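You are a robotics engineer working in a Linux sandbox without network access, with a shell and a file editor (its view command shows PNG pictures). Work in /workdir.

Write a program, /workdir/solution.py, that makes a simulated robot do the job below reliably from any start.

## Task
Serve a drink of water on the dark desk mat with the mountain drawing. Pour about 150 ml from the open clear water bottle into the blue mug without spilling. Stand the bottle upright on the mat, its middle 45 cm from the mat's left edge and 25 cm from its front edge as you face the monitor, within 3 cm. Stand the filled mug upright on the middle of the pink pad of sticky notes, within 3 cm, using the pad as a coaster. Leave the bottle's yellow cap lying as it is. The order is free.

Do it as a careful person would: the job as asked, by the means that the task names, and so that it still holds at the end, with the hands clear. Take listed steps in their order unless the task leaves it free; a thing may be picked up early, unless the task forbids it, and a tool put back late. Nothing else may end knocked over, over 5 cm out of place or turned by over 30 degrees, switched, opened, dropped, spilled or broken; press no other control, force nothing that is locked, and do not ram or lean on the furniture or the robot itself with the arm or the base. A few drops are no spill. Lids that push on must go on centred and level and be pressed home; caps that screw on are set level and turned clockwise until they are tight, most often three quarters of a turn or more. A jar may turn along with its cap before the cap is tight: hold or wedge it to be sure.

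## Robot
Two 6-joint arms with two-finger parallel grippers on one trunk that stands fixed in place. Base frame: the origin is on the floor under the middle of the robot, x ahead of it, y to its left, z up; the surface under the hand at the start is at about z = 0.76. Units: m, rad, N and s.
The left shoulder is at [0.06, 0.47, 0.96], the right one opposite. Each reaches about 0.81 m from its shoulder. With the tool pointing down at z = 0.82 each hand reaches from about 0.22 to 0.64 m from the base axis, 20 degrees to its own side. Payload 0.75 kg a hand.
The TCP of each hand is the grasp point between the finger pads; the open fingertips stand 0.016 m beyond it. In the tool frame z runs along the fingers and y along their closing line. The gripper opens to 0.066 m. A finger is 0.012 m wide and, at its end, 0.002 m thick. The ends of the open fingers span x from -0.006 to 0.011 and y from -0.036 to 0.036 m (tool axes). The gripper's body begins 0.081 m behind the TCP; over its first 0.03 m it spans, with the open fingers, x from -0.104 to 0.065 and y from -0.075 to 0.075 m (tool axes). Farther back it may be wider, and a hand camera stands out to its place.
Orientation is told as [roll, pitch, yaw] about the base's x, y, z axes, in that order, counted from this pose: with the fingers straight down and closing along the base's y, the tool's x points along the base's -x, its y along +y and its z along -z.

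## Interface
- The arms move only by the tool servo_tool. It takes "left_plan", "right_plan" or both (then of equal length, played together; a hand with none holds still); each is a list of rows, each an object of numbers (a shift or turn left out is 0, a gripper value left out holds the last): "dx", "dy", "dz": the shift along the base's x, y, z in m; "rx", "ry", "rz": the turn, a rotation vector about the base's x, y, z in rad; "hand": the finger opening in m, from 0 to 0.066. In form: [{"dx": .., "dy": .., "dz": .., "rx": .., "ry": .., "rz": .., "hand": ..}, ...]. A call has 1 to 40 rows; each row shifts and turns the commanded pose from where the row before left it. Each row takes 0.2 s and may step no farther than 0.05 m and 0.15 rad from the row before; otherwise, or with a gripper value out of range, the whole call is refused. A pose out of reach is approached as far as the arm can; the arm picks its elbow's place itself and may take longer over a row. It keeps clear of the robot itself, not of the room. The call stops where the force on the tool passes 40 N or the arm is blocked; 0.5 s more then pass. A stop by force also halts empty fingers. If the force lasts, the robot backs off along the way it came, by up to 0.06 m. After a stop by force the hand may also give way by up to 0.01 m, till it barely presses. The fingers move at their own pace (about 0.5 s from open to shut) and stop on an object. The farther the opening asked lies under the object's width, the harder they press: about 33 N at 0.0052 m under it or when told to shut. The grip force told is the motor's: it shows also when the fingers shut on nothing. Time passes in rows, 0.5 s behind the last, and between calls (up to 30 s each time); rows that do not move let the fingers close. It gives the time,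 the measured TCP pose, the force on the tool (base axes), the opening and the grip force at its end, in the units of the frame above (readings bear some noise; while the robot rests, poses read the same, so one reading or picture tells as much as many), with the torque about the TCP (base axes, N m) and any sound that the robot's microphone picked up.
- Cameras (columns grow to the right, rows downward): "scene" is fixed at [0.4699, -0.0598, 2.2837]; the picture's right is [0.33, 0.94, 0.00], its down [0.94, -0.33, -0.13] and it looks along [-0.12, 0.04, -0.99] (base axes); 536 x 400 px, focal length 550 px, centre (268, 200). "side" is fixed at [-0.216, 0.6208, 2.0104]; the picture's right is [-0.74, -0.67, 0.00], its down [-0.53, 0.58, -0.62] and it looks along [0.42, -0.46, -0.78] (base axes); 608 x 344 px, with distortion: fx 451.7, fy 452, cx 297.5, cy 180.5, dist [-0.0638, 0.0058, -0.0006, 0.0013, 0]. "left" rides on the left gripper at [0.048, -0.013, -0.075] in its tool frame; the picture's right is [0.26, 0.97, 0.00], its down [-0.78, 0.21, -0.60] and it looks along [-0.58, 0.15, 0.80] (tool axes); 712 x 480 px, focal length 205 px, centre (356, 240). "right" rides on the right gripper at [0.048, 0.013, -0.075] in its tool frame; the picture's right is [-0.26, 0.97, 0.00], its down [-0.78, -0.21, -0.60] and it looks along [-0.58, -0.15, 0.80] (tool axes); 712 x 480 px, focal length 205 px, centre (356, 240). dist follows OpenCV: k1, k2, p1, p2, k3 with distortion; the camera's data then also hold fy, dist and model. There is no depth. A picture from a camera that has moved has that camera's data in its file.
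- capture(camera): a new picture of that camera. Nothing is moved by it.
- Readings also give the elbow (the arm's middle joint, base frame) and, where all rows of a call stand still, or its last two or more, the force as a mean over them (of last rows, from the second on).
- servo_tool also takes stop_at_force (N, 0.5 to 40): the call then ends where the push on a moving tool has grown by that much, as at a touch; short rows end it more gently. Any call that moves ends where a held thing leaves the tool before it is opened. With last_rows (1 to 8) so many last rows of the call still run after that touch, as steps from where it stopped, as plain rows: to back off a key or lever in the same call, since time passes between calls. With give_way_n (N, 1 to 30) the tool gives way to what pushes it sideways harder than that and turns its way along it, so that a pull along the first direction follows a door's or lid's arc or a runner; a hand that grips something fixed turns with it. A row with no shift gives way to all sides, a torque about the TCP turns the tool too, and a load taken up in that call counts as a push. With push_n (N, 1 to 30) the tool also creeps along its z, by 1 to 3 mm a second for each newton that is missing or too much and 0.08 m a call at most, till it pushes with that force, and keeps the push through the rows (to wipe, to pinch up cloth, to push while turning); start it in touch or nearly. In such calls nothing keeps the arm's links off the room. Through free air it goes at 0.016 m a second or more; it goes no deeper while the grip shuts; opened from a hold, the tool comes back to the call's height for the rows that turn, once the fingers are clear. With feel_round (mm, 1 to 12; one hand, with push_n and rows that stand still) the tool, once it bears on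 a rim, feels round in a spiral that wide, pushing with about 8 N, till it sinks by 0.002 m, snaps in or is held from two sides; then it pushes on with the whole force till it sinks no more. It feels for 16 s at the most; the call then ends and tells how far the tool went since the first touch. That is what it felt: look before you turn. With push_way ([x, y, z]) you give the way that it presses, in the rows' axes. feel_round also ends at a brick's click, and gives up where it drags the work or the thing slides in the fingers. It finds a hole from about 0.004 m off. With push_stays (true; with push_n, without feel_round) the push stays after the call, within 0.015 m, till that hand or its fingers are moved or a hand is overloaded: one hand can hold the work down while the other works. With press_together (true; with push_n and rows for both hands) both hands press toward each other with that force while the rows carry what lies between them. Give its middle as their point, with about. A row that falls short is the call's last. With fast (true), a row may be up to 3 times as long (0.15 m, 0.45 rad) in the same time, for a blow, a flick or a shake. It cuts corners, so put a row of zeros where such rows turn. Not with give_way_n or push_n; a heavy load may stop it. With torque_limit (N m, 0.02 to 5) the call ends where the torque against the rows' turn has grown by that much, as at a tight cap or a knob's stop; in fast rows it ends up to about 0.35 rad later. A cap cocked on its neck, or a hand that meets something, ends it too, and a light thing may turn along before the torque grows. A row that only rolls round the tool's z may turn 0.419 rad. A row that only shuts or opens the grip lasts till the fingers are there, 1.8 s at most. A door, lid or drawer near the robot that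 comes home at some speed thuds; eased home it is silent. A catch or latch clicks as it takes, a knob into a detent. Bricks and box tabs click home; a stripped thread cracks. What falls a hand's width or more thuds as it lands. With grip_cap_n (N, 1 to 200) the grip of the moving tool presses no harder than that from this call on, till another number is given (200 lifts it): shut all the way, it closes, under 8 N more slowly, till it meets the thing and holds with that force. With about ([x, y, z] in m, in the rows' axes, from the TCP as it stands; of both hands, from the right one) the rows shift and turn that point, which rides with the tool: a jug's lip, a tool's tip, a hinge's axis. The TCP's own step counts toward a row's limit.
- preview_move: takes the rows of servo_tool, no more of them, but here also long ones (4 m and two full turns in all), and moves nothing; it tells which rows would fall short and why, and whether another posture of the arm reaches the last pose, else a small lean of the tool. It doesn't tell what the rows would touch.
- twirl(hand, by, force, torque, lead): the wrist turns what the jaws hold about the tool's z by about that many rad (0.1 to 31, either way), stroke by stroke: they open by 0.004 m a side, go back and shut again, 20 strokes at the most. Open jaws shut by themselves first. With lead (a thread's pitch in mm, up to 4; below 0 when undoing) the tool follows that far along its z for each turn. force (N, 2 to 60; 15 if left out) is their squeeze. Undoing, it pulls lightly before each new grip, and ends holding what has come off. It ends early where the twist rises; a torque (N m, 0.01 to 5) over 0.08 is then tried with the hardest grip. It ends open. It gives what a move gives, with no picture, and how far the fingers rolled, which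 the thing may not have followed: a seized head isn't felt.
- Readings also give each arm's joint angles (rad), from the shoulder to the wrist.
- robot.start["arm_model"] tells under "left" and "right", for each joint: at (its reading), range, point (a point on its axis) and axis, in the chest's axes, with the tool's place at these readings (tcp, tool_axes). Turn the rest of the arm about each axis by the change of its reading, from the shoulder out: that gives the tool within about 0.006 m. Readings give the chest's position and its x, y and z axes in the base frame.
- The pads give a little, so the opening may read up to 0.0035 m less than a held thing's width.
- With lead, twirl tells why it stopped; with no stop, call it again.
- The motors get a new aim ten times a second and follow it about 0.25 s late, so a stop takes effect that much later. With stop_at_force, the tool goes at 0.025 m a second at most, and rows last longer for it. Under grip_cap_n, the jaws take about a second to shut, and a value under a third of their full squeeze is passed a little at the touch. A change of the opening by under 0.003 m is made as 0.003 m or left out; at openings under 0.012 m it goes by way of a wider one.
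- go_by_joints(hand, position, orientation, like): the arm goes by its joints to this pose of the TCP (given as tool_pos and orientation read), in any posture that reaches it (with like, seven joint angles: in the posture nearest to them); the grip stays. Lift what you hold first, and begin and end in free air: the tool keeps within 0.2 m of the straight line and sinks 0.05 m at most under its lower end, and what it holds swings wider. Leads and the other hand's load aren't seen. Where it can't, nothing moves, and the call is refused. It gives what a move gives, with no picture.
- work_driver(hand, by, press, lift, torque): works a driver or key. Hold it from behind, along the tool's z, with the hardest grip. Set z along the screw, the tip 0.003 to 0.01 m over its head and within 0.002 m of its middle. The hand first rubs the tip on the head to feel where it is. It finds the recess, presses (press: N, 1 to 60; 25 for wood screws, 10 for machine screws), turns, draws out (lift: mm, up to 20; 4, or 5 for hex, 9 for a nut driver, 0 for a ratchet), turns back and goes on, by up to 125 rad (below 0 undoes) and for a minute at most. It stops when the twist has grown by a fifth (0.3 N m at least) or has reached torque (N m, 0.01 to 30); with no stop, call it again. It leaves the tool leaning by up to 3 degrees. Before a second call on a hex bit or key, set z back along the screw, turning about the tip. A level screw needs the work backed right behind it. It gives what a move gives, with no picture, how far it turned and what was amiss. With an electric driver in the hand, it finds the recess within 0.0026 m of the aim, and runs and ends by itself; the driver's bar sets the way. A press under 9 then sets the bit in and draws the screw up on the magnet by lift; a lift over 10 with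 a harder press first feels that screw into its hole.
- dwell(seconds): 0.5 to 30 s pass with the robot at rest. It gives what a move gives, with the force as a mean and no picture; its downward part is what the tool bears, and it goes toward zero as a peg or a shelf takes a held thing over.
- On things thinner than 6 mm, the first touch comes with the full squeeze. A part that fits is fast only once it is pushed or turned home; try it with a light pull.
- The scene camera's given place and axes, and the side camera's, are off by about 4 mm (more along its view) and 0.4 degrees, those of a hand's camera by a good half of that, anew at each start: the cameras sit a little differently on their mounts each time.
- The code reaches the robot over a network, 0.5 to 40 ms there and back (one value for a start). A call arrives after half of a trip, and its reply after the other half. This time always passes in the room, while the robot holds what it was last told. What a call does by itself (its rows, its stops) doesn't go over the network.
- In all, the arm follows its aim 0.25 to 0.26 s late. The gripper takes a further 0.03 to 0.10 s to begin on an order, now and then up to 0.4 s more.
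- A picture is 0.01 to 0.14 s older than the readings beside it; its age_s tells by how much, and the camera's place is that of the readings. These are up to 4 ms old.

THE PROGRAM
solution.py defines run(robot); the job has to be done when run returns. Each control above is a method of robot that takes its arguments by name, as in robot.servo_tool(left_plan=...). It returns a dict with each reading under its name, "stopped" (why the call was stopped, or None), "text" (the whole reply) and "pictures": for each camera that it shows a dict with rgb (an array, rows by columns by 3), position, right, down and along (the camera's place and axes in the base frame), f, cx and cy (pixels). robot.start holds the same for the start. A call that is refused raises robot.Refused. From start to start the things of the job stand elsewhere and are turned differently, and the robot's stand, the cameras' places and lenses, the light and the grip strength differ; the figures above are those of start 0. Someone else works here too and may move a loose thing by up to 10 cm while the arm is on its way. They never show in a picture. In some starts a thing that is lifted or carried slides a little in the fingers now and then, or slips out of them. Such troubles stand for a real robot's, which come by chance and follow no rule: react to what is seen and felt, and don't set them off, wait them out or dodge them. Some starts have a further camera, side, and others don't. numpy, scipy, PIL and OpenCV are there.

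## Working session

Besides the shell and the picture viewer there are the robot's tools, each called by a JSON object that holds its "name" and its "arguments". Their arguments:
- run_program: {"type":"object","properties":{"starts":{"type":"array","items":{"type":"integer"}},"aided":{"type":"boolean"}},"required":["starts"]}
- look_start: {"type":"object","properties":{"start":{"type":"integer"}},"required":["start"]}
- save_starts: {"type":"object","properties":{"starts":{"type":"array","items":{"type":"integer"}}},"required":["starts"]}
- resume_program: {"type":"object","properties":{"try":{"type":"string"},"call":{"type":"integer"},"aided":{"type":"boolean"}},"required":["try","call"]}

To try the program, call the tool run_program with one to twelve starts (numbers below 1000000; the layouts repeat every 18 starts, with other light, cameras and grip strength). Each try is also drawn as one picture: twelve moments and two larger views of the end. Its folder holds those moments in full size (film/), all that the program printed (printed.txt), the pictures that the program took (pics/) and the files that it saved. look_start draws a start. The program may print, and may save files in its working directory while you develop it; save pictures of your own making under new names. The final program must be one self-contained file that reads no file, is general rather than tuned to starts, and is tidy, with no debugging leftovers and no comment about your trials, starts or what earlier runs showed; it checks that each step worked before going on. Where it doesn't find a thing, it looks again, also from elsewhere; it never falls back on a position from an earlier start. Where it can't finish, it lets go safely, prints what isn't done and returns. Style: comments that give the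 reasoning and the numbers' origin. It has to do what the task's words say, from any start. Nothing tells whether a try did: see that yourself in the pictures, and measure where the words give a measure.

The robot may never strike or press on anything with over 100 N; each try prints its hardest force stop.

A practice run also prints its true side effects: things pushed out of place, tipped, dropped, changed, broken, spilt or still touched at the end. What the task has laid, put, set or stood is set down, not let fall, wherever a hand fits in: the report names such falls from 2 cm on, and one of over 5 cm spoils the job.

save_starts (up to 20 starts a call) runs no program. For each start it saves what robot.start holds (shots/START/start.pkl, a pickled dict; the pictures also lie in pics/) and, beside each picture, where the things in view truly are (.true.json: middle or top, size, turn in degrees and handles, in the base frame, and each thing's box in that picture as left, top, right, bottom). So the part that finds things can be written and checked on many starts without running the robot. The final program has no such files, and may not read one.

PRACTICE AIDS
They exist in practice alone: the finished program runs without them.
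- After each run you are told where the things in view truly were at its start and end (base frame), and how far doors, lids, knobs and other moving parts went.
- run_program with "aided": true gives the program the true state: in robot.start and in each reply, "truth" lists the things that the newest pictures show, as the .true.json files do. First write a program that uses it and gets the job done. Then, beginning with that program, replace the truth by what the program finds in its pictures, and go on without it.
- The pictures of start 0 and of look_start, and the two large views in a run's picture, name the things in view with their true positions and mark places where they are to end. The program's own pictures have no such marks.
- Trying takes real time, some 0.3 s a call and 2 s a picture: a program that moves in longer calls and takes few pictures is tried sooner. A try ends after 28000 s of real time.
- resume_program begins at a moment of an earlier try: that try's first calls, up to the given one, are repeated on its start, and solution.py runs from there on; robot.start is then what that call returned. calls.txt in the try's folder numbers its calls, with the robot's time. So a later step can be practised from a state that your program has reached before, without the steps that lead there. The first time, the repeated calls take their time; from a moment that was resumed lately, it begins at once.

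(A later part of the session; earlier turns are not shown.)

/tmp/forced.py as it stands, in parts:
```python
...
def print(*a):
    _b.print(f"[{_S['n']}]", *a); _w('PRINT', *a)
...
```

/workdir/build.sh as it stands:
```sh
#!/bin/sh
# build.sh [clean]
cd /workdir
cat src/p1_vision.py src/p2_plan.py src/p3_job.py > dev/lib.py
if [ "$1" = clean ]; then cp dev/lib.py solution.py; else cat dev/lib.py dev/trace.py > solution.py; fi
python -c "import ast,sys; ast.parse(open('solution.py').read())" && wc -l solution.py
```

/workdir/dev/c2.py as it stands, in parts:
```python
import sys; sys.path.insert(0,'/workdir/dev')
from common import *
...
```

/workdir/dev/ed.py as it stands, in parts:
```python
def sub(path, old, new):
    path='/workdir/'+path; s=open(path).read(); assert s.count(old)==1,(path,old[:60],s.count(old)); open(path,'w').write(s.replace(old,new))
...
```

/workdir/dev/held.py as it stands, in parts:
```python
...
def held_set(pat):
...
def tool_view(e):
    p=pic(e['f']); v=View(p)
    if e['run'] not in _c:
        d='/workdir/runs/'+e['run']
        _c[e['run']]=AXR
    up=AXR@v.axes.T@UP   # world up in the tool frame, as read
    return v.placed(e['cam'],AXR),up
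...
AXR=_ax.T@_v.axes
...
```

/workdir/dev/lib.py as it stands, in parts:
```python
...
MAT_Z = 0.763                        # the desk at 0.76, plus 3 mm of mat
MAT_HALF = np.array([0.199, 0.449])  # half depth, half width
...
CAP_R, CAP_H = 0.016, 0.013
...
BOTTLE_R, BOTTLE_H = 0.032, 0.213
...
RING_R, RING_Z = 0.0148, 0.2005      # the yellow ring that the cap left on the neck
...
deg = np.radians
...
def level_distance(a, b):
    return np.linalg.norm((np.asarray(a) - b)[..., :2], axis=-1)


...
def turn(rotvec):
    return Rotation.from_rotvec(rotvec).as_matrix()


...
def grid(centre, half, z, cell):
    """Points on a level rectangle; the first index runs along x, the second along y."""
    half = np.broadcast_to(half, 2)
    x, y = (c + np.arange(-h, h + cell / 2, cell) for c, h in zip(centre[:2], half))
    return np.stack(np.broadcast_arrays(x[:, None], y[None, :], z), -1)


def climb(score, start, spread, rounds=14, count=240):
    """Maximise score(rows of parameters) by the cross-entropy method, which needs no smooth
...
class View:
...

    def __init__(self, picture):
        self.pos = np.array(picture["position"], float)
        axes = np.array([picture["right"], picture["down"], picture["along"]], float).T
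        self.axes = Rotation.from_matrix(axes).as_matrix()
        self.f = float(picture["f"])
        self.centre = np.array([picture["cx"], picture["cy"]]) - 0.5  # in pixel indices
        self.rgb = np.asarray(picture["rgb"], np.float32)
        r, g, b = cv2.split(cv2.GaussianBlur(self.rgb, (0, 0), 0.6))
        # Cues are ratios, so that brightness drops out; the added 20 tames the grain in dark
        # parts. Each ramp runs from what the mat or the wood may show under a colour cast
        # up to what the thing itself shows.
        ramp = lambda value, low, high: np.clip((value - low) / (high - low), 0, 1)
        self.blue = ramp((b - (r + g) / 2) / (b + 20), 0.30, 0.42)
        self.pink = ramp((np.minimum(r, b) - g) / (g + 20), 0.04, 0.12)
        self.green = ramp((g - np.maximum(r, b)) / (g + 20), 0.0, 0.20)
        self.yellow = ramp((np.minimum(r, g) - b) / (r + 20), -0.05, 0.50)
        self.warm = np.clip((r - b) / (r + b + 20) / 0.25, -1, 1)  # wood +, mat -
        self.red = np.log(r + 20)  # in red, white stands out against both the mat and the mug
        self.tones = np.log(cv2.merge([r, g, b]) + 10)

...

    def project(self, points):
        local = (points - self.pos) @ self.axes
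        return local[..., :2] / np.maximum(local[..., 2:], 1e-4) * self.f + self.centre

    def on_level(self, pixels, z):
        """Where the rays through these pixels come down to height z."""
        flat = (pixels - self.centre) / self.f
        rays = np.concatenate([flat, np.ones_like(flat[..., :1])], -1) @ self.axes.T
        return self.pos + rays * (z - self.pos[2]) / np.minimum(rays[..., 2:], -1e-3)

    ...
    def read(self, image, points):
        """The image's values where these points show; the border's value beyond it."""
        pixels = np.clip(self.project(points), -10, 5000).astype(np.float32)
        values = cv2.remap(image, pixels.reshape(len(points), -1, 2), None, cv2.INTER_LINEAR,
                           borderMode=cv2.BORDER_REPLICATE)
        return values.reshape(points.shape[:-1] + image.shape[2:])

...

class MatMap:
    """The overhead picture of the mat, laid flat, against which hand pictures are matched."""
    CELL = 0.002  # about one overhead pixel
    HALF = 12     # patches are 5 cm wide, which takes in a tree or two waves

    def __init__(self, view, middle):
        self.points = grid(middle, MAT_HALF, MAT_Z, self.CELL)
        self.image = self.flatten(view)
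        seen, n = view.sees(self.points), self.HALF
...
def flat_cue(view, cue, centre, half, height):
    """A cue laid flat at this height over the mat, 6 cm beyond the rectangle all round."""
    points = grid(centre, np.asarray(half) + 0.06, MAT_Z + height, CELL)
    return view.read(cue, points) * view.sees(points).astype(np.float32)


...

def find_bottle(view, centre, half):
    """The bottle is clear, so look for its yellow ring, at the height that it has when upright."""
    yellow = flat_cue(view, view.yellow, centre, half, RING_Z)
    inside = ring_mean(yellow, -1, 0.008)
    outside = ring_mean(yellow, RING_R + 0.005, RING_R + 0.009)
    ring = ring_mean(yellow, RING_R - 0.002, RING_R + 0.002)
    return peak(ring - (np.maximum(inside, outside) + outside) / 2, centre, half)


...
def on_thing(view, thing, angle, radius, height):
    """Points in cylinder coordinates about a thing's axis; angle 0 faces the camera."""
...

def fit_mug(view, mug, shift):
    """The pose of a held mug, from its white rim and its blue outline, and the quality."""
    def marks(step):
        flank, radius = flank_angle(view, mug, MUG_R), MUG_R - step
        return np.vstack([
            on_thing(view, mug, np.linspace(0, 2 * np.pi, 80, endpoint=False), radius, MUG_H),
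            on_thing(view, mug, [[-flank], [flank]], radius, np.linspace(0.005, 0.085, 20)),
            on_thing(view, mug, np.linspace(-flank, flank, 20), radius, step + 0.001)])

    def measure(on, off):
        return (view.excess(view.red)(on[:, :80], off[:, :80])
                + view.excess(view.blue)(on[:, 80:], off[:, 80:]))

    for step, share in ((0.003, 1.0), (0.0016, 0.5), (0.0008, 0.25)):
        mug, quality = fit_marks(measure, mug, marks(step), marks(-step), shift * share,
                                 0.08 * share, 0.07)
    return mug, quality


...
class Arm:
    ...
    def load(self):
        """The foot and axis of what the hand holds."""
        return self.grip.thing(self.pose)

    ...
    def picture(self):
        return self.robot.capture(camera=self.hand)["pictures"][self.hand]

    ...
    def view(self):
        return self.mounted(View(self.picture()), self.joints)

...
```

```bash
cd /workdir; sed -n 361,700p src/p3_job.py; cat dev/trace.py
```

```text
                              for slid in (0.0, 0.013, 0.028)), key=itemgetter(1))
        if quality > limit:
            arm.grip = Grip.seen(name, thing, arm.pose)

    # Getting about ---------------------------------------------------------------------------
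    def route(self, arm, goal):
        """A way round the things and the other arm. A load stays level, at its height."""
        other = self.left if arm is self.right else self.right
        others = arm_balls(other.hand, other.joints + other.offsets, other.width)
        ends = np.array([arm.stance, goal])
        straight = bearing(ends[:, :3] - SHOULDER[arm.hand])
        ends[:, 3] = straight + wrap(ends[:, 3] - straight)
        spread = (0.05, 0.05, 0, 0.2, 0, 0) if arm.grip else (0.04, 0.04, 0.05, 0.15, 0.1, 0)

        def room_at(stances):
            return self.desk.room(arm.hand, arm.wrist, stances, arm.width, arm.grip, others=others)

        return plan_route(room_at, ends[0], ends[1], spread)

    def way_to(self, arm, goal):
        way = self.route(arm, goal)
        if way is None:
            raise Setback(f"there is no way for the {arm.hand} hand")
        return way

    def travel(self, arm, goal):
        """Bring the empty hand there. A long way has a halt 15 cm before its end, to look at
        what lies ahead."""
        way = self.way_to(arm, goal)
        to_go = np.linalg.norm(way[:, :3] - goal[:3], axis=1)
        if to_go[0] > 0.22:
            arm.move(way[1:np.argmax(to_go < 0.15)], BRISK)
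            self.keep_track()
            if arm.wrist == BENT_DOWN:
                arm.look(self.mat)
            way = self.way_to(arm, goal)
        arm.move(way[1:], BRISK)

    def carry(self, arm, foot, azimuth, even_loose=False):
        """Bring the load over this foot, with halts to look at it and at what lies ahead."""
        for _ in range(10):
            if arm.grip.loose and not even_loose:
                raise Setback(f"the {arm.grip.name} has slid in the fingers")
            here = np.r_[arm.load[0][:2], foot[2] + CARRY_HEIGHT]
            if abs(arm.load[0][2] - here[2]) > 0.008:  # it may even touch the mat
                arm.move(arm.grip.stance(here, arm.stance[3]), GENTLE)
            way = self.way_to(arm, arm.grip.stance(foot + CARRY_HEIGHT * UP, azimuth))
            legs = 1 + int(np.linalg.norm(np.diff(way[:, :3], axis=0), axis=1).sum() / LEG)
            arm.move(way[1:1 + len(way) // legs], STEADY)
            self.keep_track()
            self.check_load(arm)
            if legs == 1:
                return
        raise Setback(f"the {arm.hand} hand does not get to the end of its way")

    def withdraw(self, arm):
        """Take the empty fingers off what they were at. They leave the bottle upward, where it
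        narrows: a finger that is drawn back along its side rolls it out of place."""
        stance = arm.stance
        if arm.wrist == BENT_UP and level_distance(stance[:3], self.desk.bottle) < 0.06:
            arm.set_opening(WIDE_OPEN)
            above = np.r_[stance[:2], max(stance[2], MAT_Z + GRIP_HEIGHT + OFF_BOTTLE), stance[3:]]
            arm.move(above, GENTLE)
            arm.move(shifted(above, -OFF_BOTTLE * heading(stance[3])), STEADY)
        elif arm.wrist == BENT_DOWN and stance[2] < MAT_Z + 0.15:
            arm.set_opening(max(arm.width, MUG_OPENING))
            arm.move(np.r_[stance[:2], MAT_Z + 0.17, stance[3:]], STEADY)

    def park(self, arm):
        if not arm.resting:
            self.withdraw(arm)
            rest = REST[arm.hand, arm.wrist]
            way = self.route(arm, rest)
            if way is None:  # straight up first; at the resting height nothing stands in the way
                arm.move(np.r_[arm.stance[:2], rest[2], arm.stance[3:]], GENTLE)
            arm.move(rest if way is None else way[1:], BRISK)

    def take_posture(self, arm, wrist):
        if arm.wrist != wrist:
            self.park(arm)
            arm.change_posture(wrist)

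    def clear_hands(self):
        """Stand a load on the nearest free place, and bring both hands to rest."""
        if not (self.left.resting and self.right.resting):
            self.keep_track()
        for arm in (self.right, self.left):
            if arm.grip is not None:
                self.put_aside(arm)
            self.park(arm)

    # Picking up and setting down -------------------------------------------------------------
    def lift(self, arm):
        arm.move(shifted(arm.stance, CARRY_HEIGHT * UP), GENTLE)
        self.check_load(arm)

    def set_down(self, arm, foot, azimuth):
        """Stand the load on this foot, from just above it, and take the hand off it."""
        with suppress(Blocked):  # a load that has slid since the last look stands already
            arm.settle(arm.grip.stance(foot + 0.009 * UP, azimuth), GENTLE)
        setattr(self.desk, arm.grip.name, foot)
        arm.lower_and_release(foot[2])
        self.withdraw(arm)

    def setting_azimuth(self, arm, foot):
        """An azimuth at which the load can be stood here and the hand taken off, or None."""
        if arm.grip.name == "bottle":
            return plan_bottle_azimuth(self.desk, foot, arm.grip)
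        azimuths, _, room = mug_room(self.desk, arm.hand, arm.grip, foot)
        twist = wrap(azimuths - arm.stance[3])
        room = np.minimum(room, handle_room(self.desk, foot, self.desk.handle + twist))
        best = best_of(room, 0.004 * np.abs(twist))
        return best and azimuths[best[0]]

    def put_aside(self, arm):
        self.check_load(arm)
        spots = list(self.desk.free_spots(arm.grip.name, arm.load[0]))
        if arm.grip.name == "bottle" and not arm.grip.loose:
            spots.insert(0, self.desk.bottle_aim)
        for foot in spots:
            azimuth = self.setting_azimuth(arm, foot)
            if azimuth is None:
                continue
            if self.route(arm, arm.grip.stance(foot + CARRY_HEIGHT * UP, azimuth)) is not None:
                self.carry(arm, foot, azimuth, even_loose=True)
                return self.set_down(arm, foot, azimuth)
        self.set_down(arm, self.desk.footing(arm.load[0]), arm.stance[3])

    def carry_mug(self, plan):
        desk, arm = self.desk, self.arms[plan.hand]
        start, to_pad = desk.mug, stands_on(plan.target, desk.pad)
        over = lambda height: plan.grip.stance(desk.mug + height * UP, plan.taking)
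        self.take_posture(arm, BENT_DOWN)
        arm.set_opening(MUG_OPENING)
        self.travel(arm, over(0.09))
        for height in (0.035, 0.0):  # at 35 mm the fingertips are level with the rim
            self.confirm_mug(arm.look(self.mat), start)
            arm.settle(over(height), STEADY)
        arm.take("mug", (desk.mug, UP))
        self.lift(arm)

        self.keep_track()
        # On the pad it stands 5 mm to the side away from its handle, so as to centre the whole.
        foot = desk.mug_aim - 0.005 * heading(plan.handle) if to_pad else plan.target
        pad = desk.pad
        self.carry(arm, foot, plan.setting)
        desk.handle = plan.handle
        if to_pad and level_distance(pad, desk.pad) > MOVED:
            raise Setback("the pad is not where it was")
        self.set_down(arm, foot, plan.setting)
        self.mug_carried = True

    def take_bottle(self):
        desk, arm = self.desk, self.right
        start, azimuth = desk.bottle, plan_bottle_azimuth(desk, desk.bottle)
        if azimuth is None:
            raise Setback("there is no room to take the bottle")
        self.take_posture(arm, BENT_UP)
        arm.set_opening(WIDE_OPEN)
        self.travel(arm, bottle_approach(BOTTLE_GRIP, start, azimuth, 0.14))
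        self.keep_track()
        if level_distance(desk.bottle, start) > MOVED:
            raise Setback("the bottle has been moved")
        self.line_up_with_bottle(azimuth)
        arm.take("bottle", self.reach_round_bottle(azimuth))
        self.lift(arm)

    def line_up_with_bottle(self, azimuth):
        """Bring the fingertips to either side of the bottle, just short of touching it. From the
        side, the mat's waves are too easily mistaken for each other, so here it is the bottle
        that tells where the hand is, and how it leans."""
        arm, foot = self.right, self.desk.bottle
        for step, back in enumerate((0.075, 0.048, 0.035, 0.034, 0.033, 0.032, 0.031)):
            seen, axis = self.sight_bottle(0.012 if step == 0 else 0.004)
            (pos, axes), upright = arm.pose, turn(np.cross(axis, UP))
            arm.correct((foot + upright @ (pos - seen), upright @ axes), arm.joints)
            stance = bottle_approach(BOTTLE_GRIP, foot, azimuth, back)
            aside = (arm.pose[0] - stance[:3]) @ heading(azimuth + np.pi / 2)
            if step > 2 and abs(aside) < 0.001:  # what the jaws have to spare on each side
                return
            arm.move(stance, STEADY if step == 0 else GENTLE)

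    def reach_round_bottle(self, azimuth):
        """Slide the fingers in, and return the bottle's pose. A finger that brushes the bottle
        rolls it on or makes it lean; aiming at its foot follows it and lets it stand up."""
        desk, arm = self.desk, self.right
        for back in (0.021, 0.010, 0.0, 0.0, 0.0, 0.0):
            arm.move(bottle_approach(BOTTLE_GRIP, desk.bottle, azimuth, back), GENTLE)
            foot, axis = self.sight_bottle(0.004)
            upright = axis[2] > np.cos(deg(1.5))  # the tilt is measured to half a degree
            desk.bottle = foot + LABEL_Z * (axis - UP) if upright else foot
            to_go = (BOTTLE_GRIP.stance(desk.bottle, azimuth)[:3] - arm.pose[0]) @ heading(azimuth)
            if upright and to_go < 0.004:
                break
        return foot, axis

    def stand_bottle(self):
        self.keep_track()
        arm, foot = self.right, self.desk.bottle_aim
        azimuth = self.setting_azimuth(arm, foot)
        if azimuth is None:
            raise Setback("the bottle's place is not free")
        self.carry(arm, foot, azimuth)
        self.set_down(arm, foot, azimuth)

    # Pouring ---------------------------------------------------------------------------------
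    def watch(self):
        """Look into the mug with the left hand. Corrects where the bottle's mouth is, and returns
        the millilitres, or None while no water line shows."""
        view, (bottle, axis) = self.left.view(), self.right.load
        foot, quality = fit_rim(view, self.desk.mug)
        if quality < RIM_SEEN or level_distance(foot, self.desk.mug) > 0.004:
            raise Setback("the mug is not where it was")  # the resting hand sees it to 1 mm
        if axis[2] < np.cos(deg(50)):
            expected = bottle + self.mouth_error
            (seen, _), quality = fit_ring(view, (expected, axis), 0.006, 0.0)
            if quality > 0.2:  # half of the correction each time averages the noise out
                self.mouth_error += (seen - expected) / 2
        return water_in_mug(view, foot)

    def tilt_to(self, tilt, azimuth, pace=STEADY):
        tilts = np.linspace(self.tilt, tilt, 2 + int(abs(tilt - self.tilt) / deg(4)))[1:]
        self.tilt, arm = tilt, self.right
        arm.move(pouring_way(self.desk, arm.grip, azimuth, tilts, self.mouth_error), pace)

    def meter_out(self, azimuth):
        """Tilt in small steps until the drink is in the mug. Each degree lets out up to 20 ml,
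        over several seconds, so the tilt is only raised while the flow is less than would bring
        the rest in 4 s."""
        levels = []
        while self.tilt < LAST_TILT:
            ml, now = self.watch(), self.right.reply["t"]
            if ml is not None:
                levels.append((now, ml))
                (then, before), self.poured = levels[-3:][0], ml
                rate = (ml - before) / (now - then) if now > then else 15.0
                # The next look is 0.8 s away; stop at the one that is nearer to the mark.
                if ml + 0.4 * max(rate, 0) >= DRINK_ML:
                    return
                step = deg(0.7) * (rate < np.clip((DRINK_ML - ml) / 4, 4, 15))
            elif levels:  # the line has been lost: wait for it, but never tilt on blindly
                step = 0.0
                if now > levels[-1][0] + 3:
                    return
            elif self.tilt < deg(92):
                step = deg(1.5) if self.tilt < deg(76) else deg(1)
            else:  # a level bottle has given all but 150 ml, seen or not
                raise Setback("no water shows in the mug")
            self.tilt_to(self.tilt + step, azimuth)

    def pour(self, azimuth):
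        """From upright to upright. The bottle has its last look before the hand nears the mug."""
        self.tilt, self.mouth_error = 0.0, np.zeros(3)
        try:
            self.tilt_to(deg(45), azimuth)
            self.check_load(self.right)
            if self.right.grip.loose:
                raise Setback("the bottle has slid in the fingers")
            self.tilt_to(FIRST_TILT, azimuth)
            self.watch()
            self.tilt_to(self.dry_tilt, azimuth)
            self.meter_out(azimuth)
            self.dry_tilt = max(self.tilt - deg(4), FIRST_TILT)
        finally:
            if self.right.grip is not None:
                self.tilt_to(self.tilt - deg(14), azimuth, BRISK)  # cuts the stream off
                self.tilt_to(0.0, azimuth)
        self.check_load(self.right)

    def serve(self, azimuth, watching):
        desk, arm, start = self.desk, self.right, self.desk.mug
        self.left.set_opening(WIDE_OPEN)
        self.travel(self.left, watching)
        self.confirm_mug(self.left.look(self.mat), start)
        self.take_bottle()
        self.keep_track()
        self.confirm_mug(self.left.look(self.mat), start)
        upright = pouring_stance(arm.grip, desk.mug, azimuth, np.zeros(()))
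        beside, _ = arm.grip.thing(pose_of(upright))
        self.carry(arm, np.r_[beside[:2], desk.mug[2]], azimuth)
        self.confirm_mug(self.left.look(self.mat), start)
        for _ in range(3):
            self.pour(azimuth)
            self.poured = self.watch() or self.poured
            print(f"The mug holds {self.poured:.0f} ml.")
            if self.poured >= ENOUGH_ML:
                break
        self.stand_bottle()

    # The order of things ---------------------------------------------------------------------
    def undone(self):
        """What is left to do, by the last survey."""
        desk = self.desk
        done = {"pour the drink": self.poured >= ENOUGH_ML,
                "stand the bottle on its place": desk and stands_on(desk.bottle, desk.goal),
                "stand the mug on the pad": desk and stands_on(desk.mug, desk.pad)}
        return [what for what in done if not done[what]]

    def next_step(self):
        desk = self.desk
        if self.poured < ENOUGH_ML:
            # Once the mug has been carried to a place for pouring, any fair plan there will do.
            pour = plan_pour(desk)
            carry = None if pour and self.mug_carried else plan_before_pour(desk)
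            if pour and carry is None:
                return self.serve(*pour[:2])
        elif not stands_on(desk.bottle, desk.goal) and bottle_can_go(desk):
            self.take_bottle()
            return self.stand_bottle()
        else:
            carry = None if stands_on(desk.mug, desk.pad) else plan_mug_to_pad(desk)
        if carry is None:
            desk.squeeze += NEEDED / 3
            raise DeadEnd("there is no room for the next step")
        self.carry_mug(carry)

    def run(self):
        dead_ends = 0
        for rounds_left in reversed(range(ROUNDS)):
            try:
                if self.desk is None:
                    self.map_desk()
                self.clear_hands()
                self.survey()
                if not self.undone():
                    return print("Done: the drink is served.")
                if rounds_left > 1:  # the last rounds only clear the hands
                    self.next_step()
            except (Setback, self.robot.Refused) as setback:
                print(f"Setback: {setback}.")
                dead_ends += isinstance(setback, DeadEnd)
                if dead_ends == 3:
                    break
        print("Not done:", "; ".join(self.undone()) or "the final check")


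def run(robot):
    Job(robot).run()


# ======== development wrapper (not part of the final file) ========
import time as _time, pickle as _pickle, traceback as _tb, builtins as _b
np.set_printoptions(precision=1, suppress=True, linewidth=220)
_OUT = None; _LOG = []; _S = dict(t=0.0, n=0, cpu=0.0)
def _w(*a):
    _OUT.write(f"[{_S['n']:3d} {_S['t']:6.1f}] " + ' '.join(str(x) for x in a) + '\n'); _OUT.flush()
def print(*a):
    _b.print(f"[{_S['n']}]", *a); _w('PRINT', *a)
def _mm(v): return np.round(np.asarray(v, float) * 1000, 1)
def _dg(v): return np.round(np.degrees(v), 1)
class _Robot:
    def __init__(s, r): s.r = r; s.start = r.start; s.Refused = r.Refused; s.truth = None
    def __getattr__(s, name):
        def call(**kw):
            t0 = _time.time(); r = getattr(s.r, name)(**kw); _S['n'] += 1
            _S['wall_' + name] = _S.get('wall_' + name, 0) + _time.time() - t0
            if 't' in r: _S['t'] = r['t']
            if r.get('truth'): s.truth = r['truth']
            if name == 'capture':
                _S['pic'] = (_S['n'], kw['camera'], r['pictures'][kw['camera']])
                tr = {t['name']: (_mm(t['centre']).tolist(), t.get('tilt')) for t in r.get('truth') or [] if t['name'] in ('mug', 'water bottle', 'sticky notes') and 'centre' in t}
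                if tr: _w('  truth', tr)
            else:
                extra = [l for l in r['text'].split('\n') if not l.startswith(('left', 'right', 'chest', 't:', 'stops so'))]
                if extra or r['stopped']: _w('  TEXT', extra, r['stopped'])
                _LOG.append(dict(kind=name, n=_S['n'], kw=kw, r={k: v for k, v in r.items() if k not in ('pictures', 'truth', 'text')}))
            return r
        return call
def _wrap(owner, name, show, before=False):
    f = owner[name] if isinstance(owner, dict) else getattr(owner, name)
    def g(*a, **k):
        if before: _w(name, show(a, None))
        t0 = _time.process_time(); r = f(*a, **k); dt = _time.process_time() - t0
        if not before:
            try: _w(' ', name, show(a, r), f'({dt:.1f}s)' if dt > 0.25 else '')
            except Exception as e: _w(' ', name, 'show failed', repr(e))
        return r
    if isinstance(owner, dict): owner[name] = g
    else: setattr(owner, name, g)
def _keep(kind, view, **kw):
    _LOG.append(dict(kind=kind, n=_S['pic'][0], cam=_S['pic'][1], pos=view.pos, axes=view.axes, **kw)); return ''
def _err(a, r):
    arm = a[0]; pos, axes = pose_of(np.atleast_2d(a[1])[-1]); p, R = arm.pose
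    return f"{arm.hand} to {_mm(pos)} err(tool) {_mm(axes.T @ (p - pos))} rot {_dg(axes.T @ turn_between(axes, R))} w {arm.width:.4f} F {arm.reply[arm.hand + '_contact_force']} sl {_mm(arm.slack).round()}"
_G = globals()
_wrap(Arm, 'move', _err)
_wrap(Arm, 'correct', lambda a, r: f"{a[0].hand} offs {_dg(a[0].offsets)} q {_dg(a[0].joints)}")
_wrap(Arm, 'find_camera', lambda a, r: f"{a[0].hand} {_mm(a[0].camera.pos)}")
_wrap(Arm, 'take', lambda a, r: f"{a[0].hand} width {a[0].width} foot(tool) {_mm(a[0].grip.foot)}")
_wrap(Arm, 'set_opening', lambda a, r: f"{a[0].hand} width {a[0].width} at {_mm(a[0].pose[0])}")
_wrap(Arm, 'follow', lambda a, r: _LOG.append(dict(kind='follow', n=_S['n'], hand=a[0].hand, want=joints_of(a[0].hand, a[0].wrist, a[1], a[2]) - a[0].offsets, got=a[0].joints, slack=a[0].slack.copy(), outcome=r)) or (f"load {_mm(a[0].load[0])} tilt {_dg(np.arccos(a[0].load[1][2]))}" if a[0].grip else ''))
_wrap(MatMap, 'locate', lambda a, r: f"span {a[2]} " + ('FAILED' if r is None else f"{_mm(r.pos - a[1].pos)} {_dg(turn_between(a[1].axes, r.axes))}"))
_wrap(_G, 'find_mat', lambda a, r: r and f"{_mm(r[0])} {_dg(r[1])} {_mm(r[2])}")
for _n in ('find_pad', 'find_cap', 'find_bottle', 'find_mug'):
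    _wrap(_G, _n, lambda a, r: f"{_mm(r[0])} q {r[1]:.2f}")
_wrap(_G, 'fit_rim', lambda a, r: f"{_mm(r[0])} q {r[1]:.2f}" + _keep('rim', a[0], start=a[1], fit=r))
_wrap(_G, 'find_handle', lambda a, r: _dg(r))
_fr0 = fit_ring
def fit_ring(*a):
    r = _fr0(*a); _S['qr'] = r[1]
    if a[2]: _w('  fit_ring', f"d {_mm(r[0][0] - a[1][0])} q {r[1]:.2f}", _keep('fit_ring', a[0], start=a[1], fit=r))
    return r
for _n in ('fit_bottle', 'fit_mug'):
    _wrap(_G, _n, lambda a, r, _n=_n: f"foot {_mm(r[0][0])} dlabel {_mm(r[0][0] - a[1][0] + .09 * (r[0][1] - a[1][1]))} lean {_dg(r[0][1][:2])} q {r[1]:.2f}" + _keep(_n, a[0], start=a[1], fit=r[0], q=r[1]))
CLOSE_FITS = {k: (_G[f.__name__], l) for k, (f, l) in CLOSE_FITS.items()}
FINDERS = {k: (_G[f.__name__], l) for k, (f, l) in FINDERS.items()}
_wrap(Job, 'check_load', lambda a, r: f"{a[1].grip.name} height {_mm(-a[1].grip.foot @ a[1].grip.axis)} axis(tool) {_dg(a[1].grip.axis)} loose {a[1].grip.loose} foot {_mm(a[1].load[0])} tilt {_dg(np.arccos(a[1].load[1][2]))}")
_wrap(_G, 'pouring_way', lambda a, r: f"tilt {_dg(a[3][-1])} err {_mm(a[4])} raise {_mm((r - pouring_stance(a[1], a[0].mug - a[4] * np.minimum(a[3] / FIRST_TILT, 1)[:, None], a[2], a[3]))[:, 2].max())}")
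_wrap(_G, 'water_in_mug', lambda a, r: f"{r}" + _keep('water', a[0], start=a[1], fit=r))
_wrap(_G, 'plan_route', lambda a, r: 'NONE' if r is None else f"room {_mm(a[0](r)[[0, -1]])} min {_mm(a[0](r).min())} len {_mm(np.linalg.norm(np.diff(r[:, :3], axis=0), axis=1).sum())}")
_wrap(Job, 'carry_mug', lambda a, r: f"{a[1].hand} pitch {_dg(a[1].grip.stance(np.zeros(3), 0.)[4])} side {np.sign(a[1].grip.foot[1])} az {_dg(a[1].taking)}->{_dg(a[1].setting)} to {_mm(a[1].target)} merit {_mm(a[1].merit)}", True)
_wrap(Job, 'serve', lambda a, r: f"az {_dg(a[1])} watch {_mm(a[2][:3])} {_dg(a[2][3:])}", True)
for _n in ('survey', 'take_bottle', 'stand_bottle', 'pour', 'put_aside', 'lift', 'set_down', 'park', 'keep_track', 'travel', 'carry'):
    _wrap(Job, _n, lambda a, r: '-----', True)
def run(robot):
    global _OUT
    _OUT = open('out.txt', 'w'); t0 = _time.time(); r = _Robot(robot); job = None
    try:
        job = Job(r); job.run()
        d = job.desk; _b.print('bottle-goal', _mm(d.bottle - d.goal), 'mug-pad', _mm(d.mug - d.pad))
    except Exception:
        _w(_tb.format_exc()); raise
    finally:
        _w('wall', _time.time() - t0, 'cpu', _time.process_time(), {k: round(v) for k, v in _S.items() if k.startswith('wall')})
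        _pickle.dump(_LOG, open('log.pkl', 'wb'))
```

```bash
cd /workdir; cat dev/u4.py; echo ------; cat dev/u7.py; echo -----; cat dev/u9.py; echo -----; cat dev/held.py; echo ----; cat dev/common.py; echo ----; cat dev/ed.py
```

```text
from held import *
import time
from multiprocessing import Pool
def make(cam):
    model = (np.zeros(3), np.array([-1.0, 0, 0]))
    heights = np.array([0.060, 0.063, 0.0652, 0.109, 0.111, 0.113])
    marks = np.vstack([on_thing(cam, model, np.linspace(-1, 1, 20), BOTTLE_R, heights[:, None]),
                       on_thing(cam, model, np.linspace(-np.pi, np.pi, 20, endpoint=False), RING_R + np.array([[0], [-0.005], [0.004]]), RING_Z)])
    def place(tries, points):
        R = turn(tries[:, 2:3] * [0, 0, 1]) @ turn(tries[:, 1:2] * [0, -1, 0])
        return (points + tries[:, None, :1] * [1, 0, 0]) @ R.transpose(0, 2, 1) + tries[:, None, 3:4] * [0, 0, 1] + tries[:, None, 4:5] * [0, 1, 0]
    cues = cv2.merge([cam.green, cam.red, cam.yellow])
    def parts(tries):
        under, low, wide, white, top, over, ring, inside, outside = np.split(cam.read(cues, place(tries, marks)), 9, 1)
        return np.array([(np.minimum(low, wide) - under)[..., 0].mean(1),
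                np.clip(white - top, 0, 0.7)[..., 1].mean(1), (top - np.maximum(white, over))[..., 0].mean(1),
                (2 * ring - inside - outside)[..., 2].mean(1)])
    def score(tries):
        return parts(tries).sum(0) - 0.01 * ((tries[:, 3] + 0.004) / 0.004) ** 2 - 0.01 * (tries[:, 4] / 0.0015) ** 2
    return place,parts,score
SP=np.array((0.002, 0.04, 0.03, 0.002, 0.001))
def gridv(depths,leans=np.arange(-8,9,4),sw=3):
    return np.stack(np.meshgrid(np.arange(0.08, 0.16, 0.001), deg(np.arange(-15, 46, sw)), deg(leans), depths, 0.0, indexing='ij'), -1)
def A(score,k=4,depths=-0.004,again=0,sp=SP,count=300,**kw):
    tries=gridv(depths,**kw); sc=np.array([score(t.reshape(-1,5)) for t in tries]).ravel(); tries=tries.reshape(-1,5)
    res=[climb(score,s,sp,16,count) for s in tries[np.argsort(-sc)[:k]]]
    b=max(res,key=itemgetter(1))
    for _ in range(again): b=climb(score,b[0],sp*1.5,16,600)
    return b
def Bv(score,n=30000,k=6,count=300):
    tries=np.random.default_rng(0).uniform((0.08,deg(-15),-0.15,-0.011,-0.002),(0.16,deg(45),0.15,0.002,0.002),(n,5))
    sc=np.concatenate([score(t) for t in np.split(tries,n//1000)])
    return max((climb(score,s,SP,16,count) for s in tries[np.argsort(-sc)[:k]]),key=itemgetter(1))
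VAR={'A4':lambda s:A(s),'A12':lambda s:A(s,12),'A8d':lambda s:A(s,8,[-0.008,-0.004,0.0]),'A8d2':lambda s:A(s,8,[-0.008,-0.004,0.0],leans=np.arange(-9,10,3),sw=2),'A4ag':lambda s:A(s,4,again=2),'B':Bv,'B60':lambda s:Bv(s,60000,10),'B100':lambda s:Bv(s,100000,16,400)}
def one(e):
    v,up=tool_view(e); place,parts,score=make(v); r={}
    for k,f in VAR.items():
        t=time.process_time(); x,q=f(score); r[k]=(x,q,time.process_time()-t)
    return e,r
if __name__=='__main__':
    S=held_set('014')+held_set('013_start1033/')+held_set('013_start1037/')+held_set('011')[::4]
    S=[e for e in S if not(e['truth'] and 23<e['truth'][1]<42.5 and e['n']>50 and e['run'].startswith('014'))]
    cv2.setNumThreads(1)
    with Pool(2) as p: R=p.map(one,S,1)
    print(len(R))
    for k in VAR:
        loss=np.array([max(v[1] for v in r.values())-r[k][1] for e,r in R]); 
        print(k,'t %.1f'%np.mean([r[k][2] for e,r in R]),'>0.1:',[(e['run'][-2:],e['n'],round(l,2)) for (e,r),l in zip(R,loss) if l>0.1])
------
from held import *
from u5 import ringscore
from multiprocessing import Pool
def balanced(p,v,mid):
    rgb=v.read(v.rgb,grid(mid,MAT_HALF-0.01,MAT_Z,0.003)).reshape(-1,3)
    b=rgb.min(1); w=np.median(rgb[b>np.percentile(b,96)],0)
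    return dict(p,rgb=p['rgb']*(w.mean()/w)),w
def one(run):
    d='/workdir/runs/'+run; P=pics_by_call(d); T=truths(d); txt=open(d+'/out.txt').read()
    m=re.search(r'find_mat \[([^]]*)\] \S+ (\S+)',txt); mid=nums(m[1])/1000; he=float(m[2])/1000
    cap=nums(re.search(r'find_cap \[([^]]*)\]',txt)[1])/1000
    centre,half=mid-[0.035,0,0],MAT_HALF+[0,0.03]; pts=grid(centre,half+0.06,MAT_Z,CELL); ok=np.all(np.abs(pts-centre)[...,:2]<=half,-1); out=[]; last=None; gain=None
    for n,f in P.items():
        if 'scene' not in f: continue
        b=T.get(n,{}).get('water bottle')
        if b is not None: last=b
        if last is None: continue
        p=pic(f); v=View(p).moved(he*UP,np.eye(3))
        if gain is None: w=balanced(p,v,mid)[1]; gain=w.mean()/w
        c=np.array(last[0])/1000; standing=abs(c[2]-0.87)<0.002 and last[1]<2
        near=level_distance(pts,c)<(0.02 if standing else 0.06); r={}
        for k,vv in (('mask',v),('bal',View(dict(p,rgb=p['rgb']*gain)).moved(he*UP,np.eye(3)))):
            y=flat_cue(vv,vv.yellow,centre,half,RING_Z)
            y=y*(level_distance(vv.on_level(vv.project(pts+RING_Z*UP),MAT_Z+CAP_H),cap)>CAP_R+0.008).astype(np.float32)
            s=ringscore(y); fl=np.where(ok&~near,s,-9); r[k]=(s[near].max() if standing else np.nan,fl.max(),pts[np.unravel_index(fl.argmax(),fl.shape)][:2])
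        out.append((run,n,r,standing,last[1],w))
    return out
if __name__=='__main__':
    cv2.setNumThreads(1)
    rs=[r for r in runs('009')+runs('01[1-4]') if 'truth' in open('/workdir/runs/'+r+'/out.txt').read()]
    with Pool(2) as p: R=sum(p.map(one,rs,1),[])
    pickle.dump(R,open('/tmp/u7.pkl','wb')); print(len(rs),len(R))
    first={}
    for r in R: first.setdefault(r[0],r)
    for r in sorted(first.values(),key=lambda r:r[2]['mask'][0])[:8]: print(r[0],'%.2f %.2f'%(r[2]['mask'][0],r[2]['bal'][0]),r[5])
    for k in ('mask','bal'):
        t=np.sort([r[2][k][0] for r in first.values()]); F=sorted([(-r[2][k][1],r[0][-4:],r[1],r[4],(1000*r[2][k][2]).round().tolist()) for r in R if r[4]<20])
        seen=set(); FF=[f for f in F if not(f[1] in seen or seen.add(f[1]))]
        print(k,'true (first pic)',(100*t[:8]).round(),'median %.2f'%np.nanmedian(t)); print('   false',[(round(float(-f[0]),2),)+f[1:] for f in FF[:7]])
-----
from held import *
from multiprocessing import Pool
import os
def one(st):
    S=load(st); p=S['pictures']['scene']; v=View(p); T=truth(st)
    vis={t['name'] for t in json.load(open(f'/workdir/shots/{st}/pics/000_scene.true.json'))['things']}
    mats=[t for f in glob.glob(f'/workdir/shots/{st}/pics/*.true.json') for t in json.load(open(f))['things'] if t['name']=='desk mat' and 'centre' in t]
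    m=find_mat(v); r=dict(st=st,pos=v.pos,f=v.f,keys=sorted(p),shape=v.rgb.shape)
    if m is None: r['mat']=None; return r
    mid,yaw,he=m; v=v.moved(he*UP,np.eye(3)); r['mat']=(mid,yaw,he); r['materr']=mid[:2]-mats[0]['centre'][:2] if mats else np.zeros(2)
    r['seen']=v.sees(grid(mid,MAT_HALF,MAT_Z,0.01)).mean(); r['patches']=len(MatMap(v,mid).patches)
    centre,half=mid-[0.035,0,0],MAT_HALF+[0,0.03]
    for k,name,f in (('pad','sticky notes',find_pad),('cap','lid',find_cap),('bottle','water bottle',find_bottle),('mug','mug',find_mug)):
        foot,q=f(v,centre,half); c=np.array(T[name]['centre']) if name in T else None
        if k=='mug' and c is not None: c=c-0.018*heading(deg(90))
        r[k]=(q,None if c is None else level_distance(foot-np.r_[r['materr'],0],c),name in vis)
    return r
if __name__=='__main__':
    cv2.setNumThreads(1)
    with Pool(2) as p: R=p.map(one,sorted(map(int,os.listdir('/workdir/shots'))),1)
    pickle.dump(R,open('/tmp/u9.pkl','wb'))
    print({tuple(r['keys']) for r in R},{r['shape'] for r in R})
    print('head cams',[(r['st'],r['st']%18,round(r['f'])) for r in R if r['pos'][2]<1.8 or r['f']<400])
    print('no mat',[r['st'] for r in R if r['mat'] is None]); R=[r for r in R if r['mat']]
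    print('mat err',sorted([(round(1000*np.linalg.norm(r['materr'])),r['st'],round(np.degrees(r['mat'][1]),1),round(1000*r['mat'][2])) for r in R])[-8:])
    print('seen',sorted([(round(float(r['seen']),2),r['st'],r['patches']) for r in R])[:8])
    for k in ('pad','cap','bottle','mug'):
        ok=[r for r in R if r[k][1] is not None and r[k][1]<0.03]
        print(k,len(ok),'low',[(round(r[k][0],2),r['st']) for r in sorted(ok,key=lambda r:r[k][0])[:12]])
        print('   wrong',[(round(r[k][0],2),r['st'],r[k][2]) for r in sorted(R,key=lambda r:-r[k][0]) if r[k][1] is not None and r[k][1]>=0.03][:14])
-----
"""pictures of the held bottle, in the tool frame"""
from h1 import *
def pics_by_call(d):
    ns=[int(l.split()[0]) for l in open(d+'/calls.txt') if 'capture' in l]
    fs=sorted(f for f in glob.glob(d+'/pics/*.png') if not f.split('/')[-1].startswith('000'))
    return dict(zip(ns,fs))
AX=Rot.from_matrix(np.array([[-0.26,0.97,0],[-0.78,-0.21,-0.60],[-0.58,-0.15,0.80]]).T).as_matrix()
def nums(s): return np.array([float(x) for x in s.split()])
def held_set(pat):
    out=[]
    for run in runs(pat):
        d='/workdir/runs/'+run; P=pics_by_call(d); T=truths(d); txt=open(d+'/out.txt').read()
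        m=re.search(r'find_camera right \[([^]]*)\]',txt)
        if not m: continue
        cam=nums(m[1])/1000
        take=re.search(r'\[ *(\d+) +[\d.]+\] +take right width ([\d.]+) foot\(tool\) \[([^]]*)\]',txt)
        if run.startswith('014'):
            if not take: continue
            ns=[n for n in P if n>int(take[1])]
        else: ns=[int(x) for x in re.findall(r'\[ *(\d+) +[\d.]+\] +check_load bottle',txt)]
        for n in ns:
            if 'right' in P[n]: out.append(dict(run=run,n=n,f=P[n],cam=cam,truth=T.get(n,{}).get('water bottle')))
    return out
_c={}
def tool_view(e):
    p=pic(e['f']); v=View(p)
    if e['run'] not in _c:
        d='/workdir/runs/'+e['run']
        _c[e['run']]=AXR
    up=AXR@v.axes.T@UP   # world up in the tool frame, as read
    return v.placed(e['cam'],AXR),up
st=load(0); _v=View(st['pictures']['right']); _ax=Rot.from_euler('xyz',st['right_orientation']).as_matrix()@TOOL_DOWN
AXR=_ax.T@_v.axes
def bpts(v,b):
    fl=flank_angle(v,b,BOTTLE_R); a=np.linspace(-fl,fl,25)
    return np.vstack([on_thing(v,b,a,BOTTLE_R,[[LABEL_LOW],[LABEL_TOP]]),on_thing(v,b,[[-fl],[fl]],BOTTLE_R,np.linspace(LABEL_LOW,LABEL_TOP,8)),on_thing(v,b,np.linspace(0,6.28,20),RING_R,RING_Z)])
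if __name__=='__main__':
    S=held_set('014'); print(len(S)); print(AXR.T.round(3)*100)
    for r in sorted({e['run'] for e in S}): print(r,[(e['n'],e['truth'] and e['truth'][1]) for e in S if e['run']==r], re.findall('drag .*',open('/workdir/runs/'+r+'/out.txt').read()))
    ims=[]
    for e in [e for e in S if e['run'][-4:] in sys.argv[1:]]:
        im=pic(e['f'])['rgb']; im=(255*(im/255.)**.7).astype(np.uint8)[:,130:600]; im=cv2.resize(im,None,fx=.55,fy=.55,interpolation=cv2.INTER_AREA); cv2.putText(im,f"{e['run'][-2:]} {e['n']} {e['truth'] and e['truth'][1]}",(5,20),0,.6,(255,255,0),2); ims.append(im)
    sheet(ims,6,'/workdir/v/a.png')
----
import pickle, json, glob, numpy as np, cv2
from scipy.spatial.transform import Rotation as Rot
def load(st): return pickle.load(open(f'/workdir/shots/{st}/start.pkl','rb'))
def truth(st):
    T={}
    for f in glob.glob(f'/workdir/shots/{st}/pics/*.true.json'):
        for t in json.load(open(f))['things']:
            if 'centre' in t: T[t['name']]=t
    return T
def pic(path):
    p=json.load(open(path.replace('.png','.json'))); p={k:(np.array(v) if isinstance(v,list) else v) for k,v in p.items()}
    p['rgb']=np.ascontiguousarray(cv2.imread(path)[:,:,::-1]); return p
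def sheet(ims,cols,out,rgb=True):
    ims=list(ims)
    while len(ims)%cols: ims.append(np.zeros_like(ims[0]))
    im=np.vstack([np.hstack(ims[i:i+cols]) for i in range(0,len(ims),cols)])
    cv2.imwrite(out,im[:,:,::-1] if rgb and im.ndim==3 else im)
def runlog(run):
    """log entries, and pictures by call number"""
    d=sorted(glob.glob(f'/workdir/runs/{run}*' if not run.endswith('/') else f'/workdir/runs/{run[:-1]}'))[0]; L=pickle.load(open(d+'/log.pkl','rb'))
    ns=[int(l.split()[0]) for l in open(d+'/calls.txt') if 'capture' in l]
    fs=sorted(f for f in glob.glob(d+'/pics/*.png') if not f.split('/')[-1].startswith('000'))
    assert len(ns)==len(fs),(len(ns),len(fs))
    return d,L,dict(zip(ns,fs))
----
def sub(path, old, new):
    path='/workdir/'+path; s=open(path).read(); assert s.count(old)==1,(path,old[:60],s.count(old)); open(path,'w').write(s.replace(old,new))
J='src/p3_job.py'; P='src/p2_plan.py'; V='src/p1_vision.py'; T='dev/trace.py'
```

```bash
cd /workdir; cat > /tmp/e1.py <<'EOF'
import sys; sys.path.insert(0,'/workdir/dev')
from ed import *
# white balance
sub(V,'''    def __init__(self, picture):
        self.pos''','''    def __init__(self, picture, gains=1.0):
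        self.pos''')
sub(V,'''self.rgb = np.asarray(picture["rgb"], np.float32)''','''self.rgb = np.asarray(picture["rgb"] * gains, np.float32)''')
sub(V,'''class MatMap:''','''def white_balance(view, middle):
    """Gains for red, green and blue that undo the camera's cast, which can halve the yellow of
    the bottle's thin ring. The brightest 4 % of the mat are the white of its drawing."""
    rgb = view.read(view.rgb, grid(middle, MAT_HALF - 0.01, MAT_Z, 0.003)).reshape(-1, 3)
    white = np.median(rgb[rgb.min(1) >= np.percentile(rgb.min(1), 96)], 0)
    return white.mean() / white


class MatMap:''')
sub(V,'''def find_bottle(view, centre, half):
    """The bottle is clear, so look for its yellow ring, at the height that it has when upright."""
    yellow = flat_cue(view, view.yellow, centre, half, RING_Z)
''','''def find_bottle(view, centre, half):
    """The bottle is clear, so look for its yellow ring, at the height that it has when upright."""
    yellow = flat_cue(view, view.yellow, centre, half, RING_Z)
''')
sub(V,'''    def project(self, points):''','''    def without_cap(self, cap):
        """Blind to the yellow of the cap lying here, which looks like a ring when half hidden."""
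        other = copy.copy(self)
        pixels = np.mgrid[:self.rgb.shape[1], :self.rgb.shape[0]].T
        off_cap = level_distance(self.on_level(pixels, MAT_Z + CAP_H), cap) > CAP_R + 0.008
        other.yellow = self.yellow * off_cap
        return other

    def project(self, points):''')
sub(V,'''def fit_mug(view, mug, shift):''','''def fit_held_bottle(view):
    """The pose of a held bottle, and the quality, from a view placed in the tool frame. One that
    slides until it drags on the mat swings far, so all that the jaws allow is searched: how high
    up they have it, its swing and its lean, and its shift along the fingers and across them."""
    model = np.array([[0, 0, 0], [-1.0, 0, 0]])
    # Lines under and on the label's lower stripe, and under, on and over its upper one.
    heights = np.array([[0.060], [0.063], [0.0652], [0.109], [0.111], [0.113]])
    radii = RING_R + np.array([[0], [-0.005], [0.004]])
    marks = np.vstack([on_thing(view, model, np.linspace(-1, 1, 20), BOTTLE_R, heights),
                       on_thing(view, model, deg(np.arange(0, 360, 18)), radii, RING_Z)])
    cues = cv2.merge([view.green, view.red, view.yellow])

    def placed(points, tries):
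        height, swing, lean, depth, side = tries.T[:, :, None]
        turned = (turn(lean * [0, 0, 1]) @ turn(swing * [0, -1, 0])).transpose(0, 2, 1)
        shift = depth * [0, 0, 1] + side * [0, 1, 0]
        return (points - height[:, None] * model[1]) @ turned + shift[:, None]

    def score(tries):
        lines = np.split(view.read(cues, placed(marks, tries)), 9, 1)
        under, low, wide, white, top, over, ring, inside, outside = lines
        green = (np.minimum(low, wide) - under + top - np.maximum(white, over))[..., 0]
        red = np.clip(white - top, 0, 0.7)[..., 1]
        yellow = (2 * ring - inside - outside)[..., 2]
        off_pads = ((tries[:, 3] + 0.004) / 0.004) ** 2 + (tries[:, 4] / 0.0015) ** 2
        return (green + red + yellow).mean(1) - 0.01 * off_pads

    # The stripes are narrow, so it takes many tries to land on them.
    tries = np.random.default_rng(0).uniform((0.08, deg(-15), -0.15, -0.011, -0.002),
                                             (0.16, deg(45), 0.15, 0.002, 0.002), (80000, 5))
    scores = np.concatenate([score(batch) for batch in np.split(tries, 80)])
    best, quality = max((climb(score, start, (0.002, 0.04, 0.03, 0.002, 0.001), 16, 300)
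                         for start in tries[np.argsort(-scores)[:12]]), key=itemgetter(1))
    foot, above = placed(model, best[None])[0]
    return (foot, above - foot), quality


def fit_mug(view, mug, shift):''')
EOF
python /tmp/e1.py && ./build.sh && cat dev/h1.py | head -40; ls runs | tr '\n' ' '
```

```text
1875 solution.py
from common import *
from lib import *
import sys,re,ast
np.set_printoptions(precision=1,suppress=True,linewidth=200)
def truths(d):
    T={}
    for l in open(d+'/out.txt'):
        m=re.match(r'\[ *(\d+) +[\d.]+\] +truth (.*)',l)
        if m: T[int(m[1])]=ast.literal_eval(m[2])
    return T
def draw(v,pts_list,box=None,k=1,gamma=.7):
    im=(255*(v.rgb/255.)**gamma).astype(np.uint8); box=box or (0,0,im.shape[1],im.shape[0]); im=cv2.resize(im[box[1]:box[3],box[0]:box[2]],None,fx=k,fy=k,interpolation=cv2.INTER_CUBIC)
    for pts,c in pts_list:
        for u in v.project(pts).reshape(-1,2): cv2.circle(im,tuple(np.round((u+0.5-box[:2])*k-0.5).astype(int)),1,c,-1)
    return im
def mugpts(v,m):
    a=np.linspace(0,2*np.pi,70); dist=np.linalg.norm(np.cross(v.pos-m[0],m[1])); fl=np.arccos(min(MUG_R/dist,.99))
    return np.vstack([on_thing(v,m,a,MUG_R,MUG_H),on_thing(v,m,np.linspace(-fl,fl,20),MUG_R,0.0),on_thing(v,m,[[-fl],[fl]],MUG_R,np.linspace(0,MUG_H,20))])
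def runs(pat): return [d.split('/')[-1] for d in sorted(glob.glob('/workdir/runs/'+(pat[:-1] if pat.endswith('/') else pat+'*')))]
if __name__=='__main__':
    ims=[]
    for run in runs('00[67]'):
        d,L,P=runlog(run+'/'); T=truths(d)
        es=[e for e in L if e['kind']=='fit_held_mug']
        for i,e in enumerate(es):
            v=View(pic(P[e['n']])).placed(e['pos'],e['axes']); (f,u),q=e['fit']
            print(run,e['n'],e['cam'],'prior tilt %.1f fit tilt %.1f true'%(np.degrees(np.arccos(e['start'][1][2])),np.degrees(np.arccos(u[2]))),T[e['n']]['mug'][1],'dz %.1f'%((f+u*.0475)[2]*1000-T[e['n']]['mug'][0][2]),'q %.2f'%q)
            if i==0:
                im=draw(v,[(mugpts(v,e['start']),(0,255,0)),(mugpts(v,(f,u)),(255,0,0))],(100,0,612,400)); cv2.putText(im,run,(5,390),0,.6,(255,255,0),1); ims.append(im)
    sheet(ims,3,'/workdir/v/a.png')
002_start0 003_start5 004_start5 005_start0 006_start3 006_start8 007_start1 007_start10 007_start12 007_start16 007_start2 007_start4 007_start6 007_start9 008_start11 008_start13 008_start14 008_start15 008_start17 008_start19 008_start20 008_start26 008_start3 008_start34 008_start5 008_start7 009_start11 009_start14 009_start26 009_start34 009_start40 009_start41 009_start42 009_start43 009_start44 009_start45 009_start46 009_start48 010_start1008 010_start1009 010_start1010 010_start1011 010_start1012 010_start1013 010_start1014 010_start1015 010_start1016 010_start1017 010_start1018 010_start1019 011_start1012 011_start1020 011_start1021 011_start1022 011_start1023 011_start1024 011_start1025 011_start1030 012_start1028 012_start1031 012_start1033 012_start1037 013_start1028 013_start1031 013_start1033 013_start1035 013_start1037 014_start1044 014_start1045 014_start1046 014_start1047 014_start1048 014_start1049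 014_start1050 014_start1051 
```

```bash
cd /workdir/dev; cat > w1.py <<'EOF'
from held import *
import time
from multiprocessing import Pool
def one(e):
    v,up=tool_view(e); t=time.process_time(); (f,u),q=fit_held_bottle(v); t=time.process_time()-t
    L=pickle.load(open('/workdir/runs/'+e['run']+'/log.pkl','rb'))
    es=[x for x in L if x['kind']=='fit_bottle' and x['n']==e['n']]
    o=max(es,key=lambda x:x['q']); R=o['axes']@AXR.T; p=o['pos']-R@e['cam']
    of,ou=R.T@(o['fit'][0]-p),R.T@o['fit'][1]
    return dict(e,new=(f,u),q=q,old=(of,ou),oq=o['q'],t=t,R=R,p=p)
if __name__=='__main__':
    S=held_set('009')+held_set('010')+held_set('011')+held_set('013'); print(len(S))
    cv2.setNumThreads(1)
    with Pool(2) as p: R=p.map(one,S,1)
    pickle.dump(R,open('/tmp/w1.pkl','wb'))
    print('t',np.mean([r['t'] for r in R]))
    print('q low',sorted([(round(r['q'],2),r['run'][-8:],r['n']) for r in R])[:12])
    G=[r for r in R if r['q']>1.15 and r['oq']>0.9]
    df=np.array([r['new'][0]-r['old'][0] for r in G])*1000; dl=np.array([r['new'][0]+.213*r['new'][1]-r['old'][0]-.213*r['old'][1] for r in G])*1000
    print('foot diff',df.mean(0),df.std(0),np.abs(df).max(0)); print('lip diff',dl.mean(0),dl.std(0),np.abs(dl).max(0))
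    for r,a,b in sorted(zip(G,df,dl),key=lambda x:-np.linalg.norm(np.r_[x[1],x[2]]))[:10]: print(r['run'],r['n'],a,b,round(r['q'],2),round(r['oq'],2),r['truth'])
    for k in ('old','new'):
        T=[r for r in G if r['truth'] and r['truth'][1]<20]
        dz=[(r['p']+r['R']@(r[k][0]+0.107*r[k][1]))[2]*1000-r['truth'][0][2] for r in T]
        dt=[np.degrees(np.arccos((r['R']@r[k][1])[2]))-r['truth'][1] for r in T]
        print(k,len(T),'dz %.1f %.1f'%(np.mean(dz),np.std(dz)),'dtilt %.1f %.1f'%(np.mean(dt),np.std(dt)))
EOF
time python w1.py
```

```text
Traceback (most recent call last):
  File "/workdir/dev/w1.py", line 12, in <module>
    S=held_set('009')+held_set('010')+held_set('011')+held_set('013'); print(len(S))
                      ~~~~~~~~^^^^^^^
  File "/workdir/dev/held.py", line 12, in held_set
    d='/workdir/runs/'+run; P=pics_by_call(d); T=truths(d); txt=open(d+'/out.txt').read()
                                                 ~~~~~~^^^
  File "/workdir/dev/h1.py", line 7, in truths
    for l in open(d+'/out.txt'):
             ~~~~^^^^^^^^^^^^^^
FileNotFoundError: [Errno 2] No such file or directory: '/workdir/runs/010_start1008/out.txt'

real	0m0.615s
user	0m0.643s
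sys	0m0.104s
```

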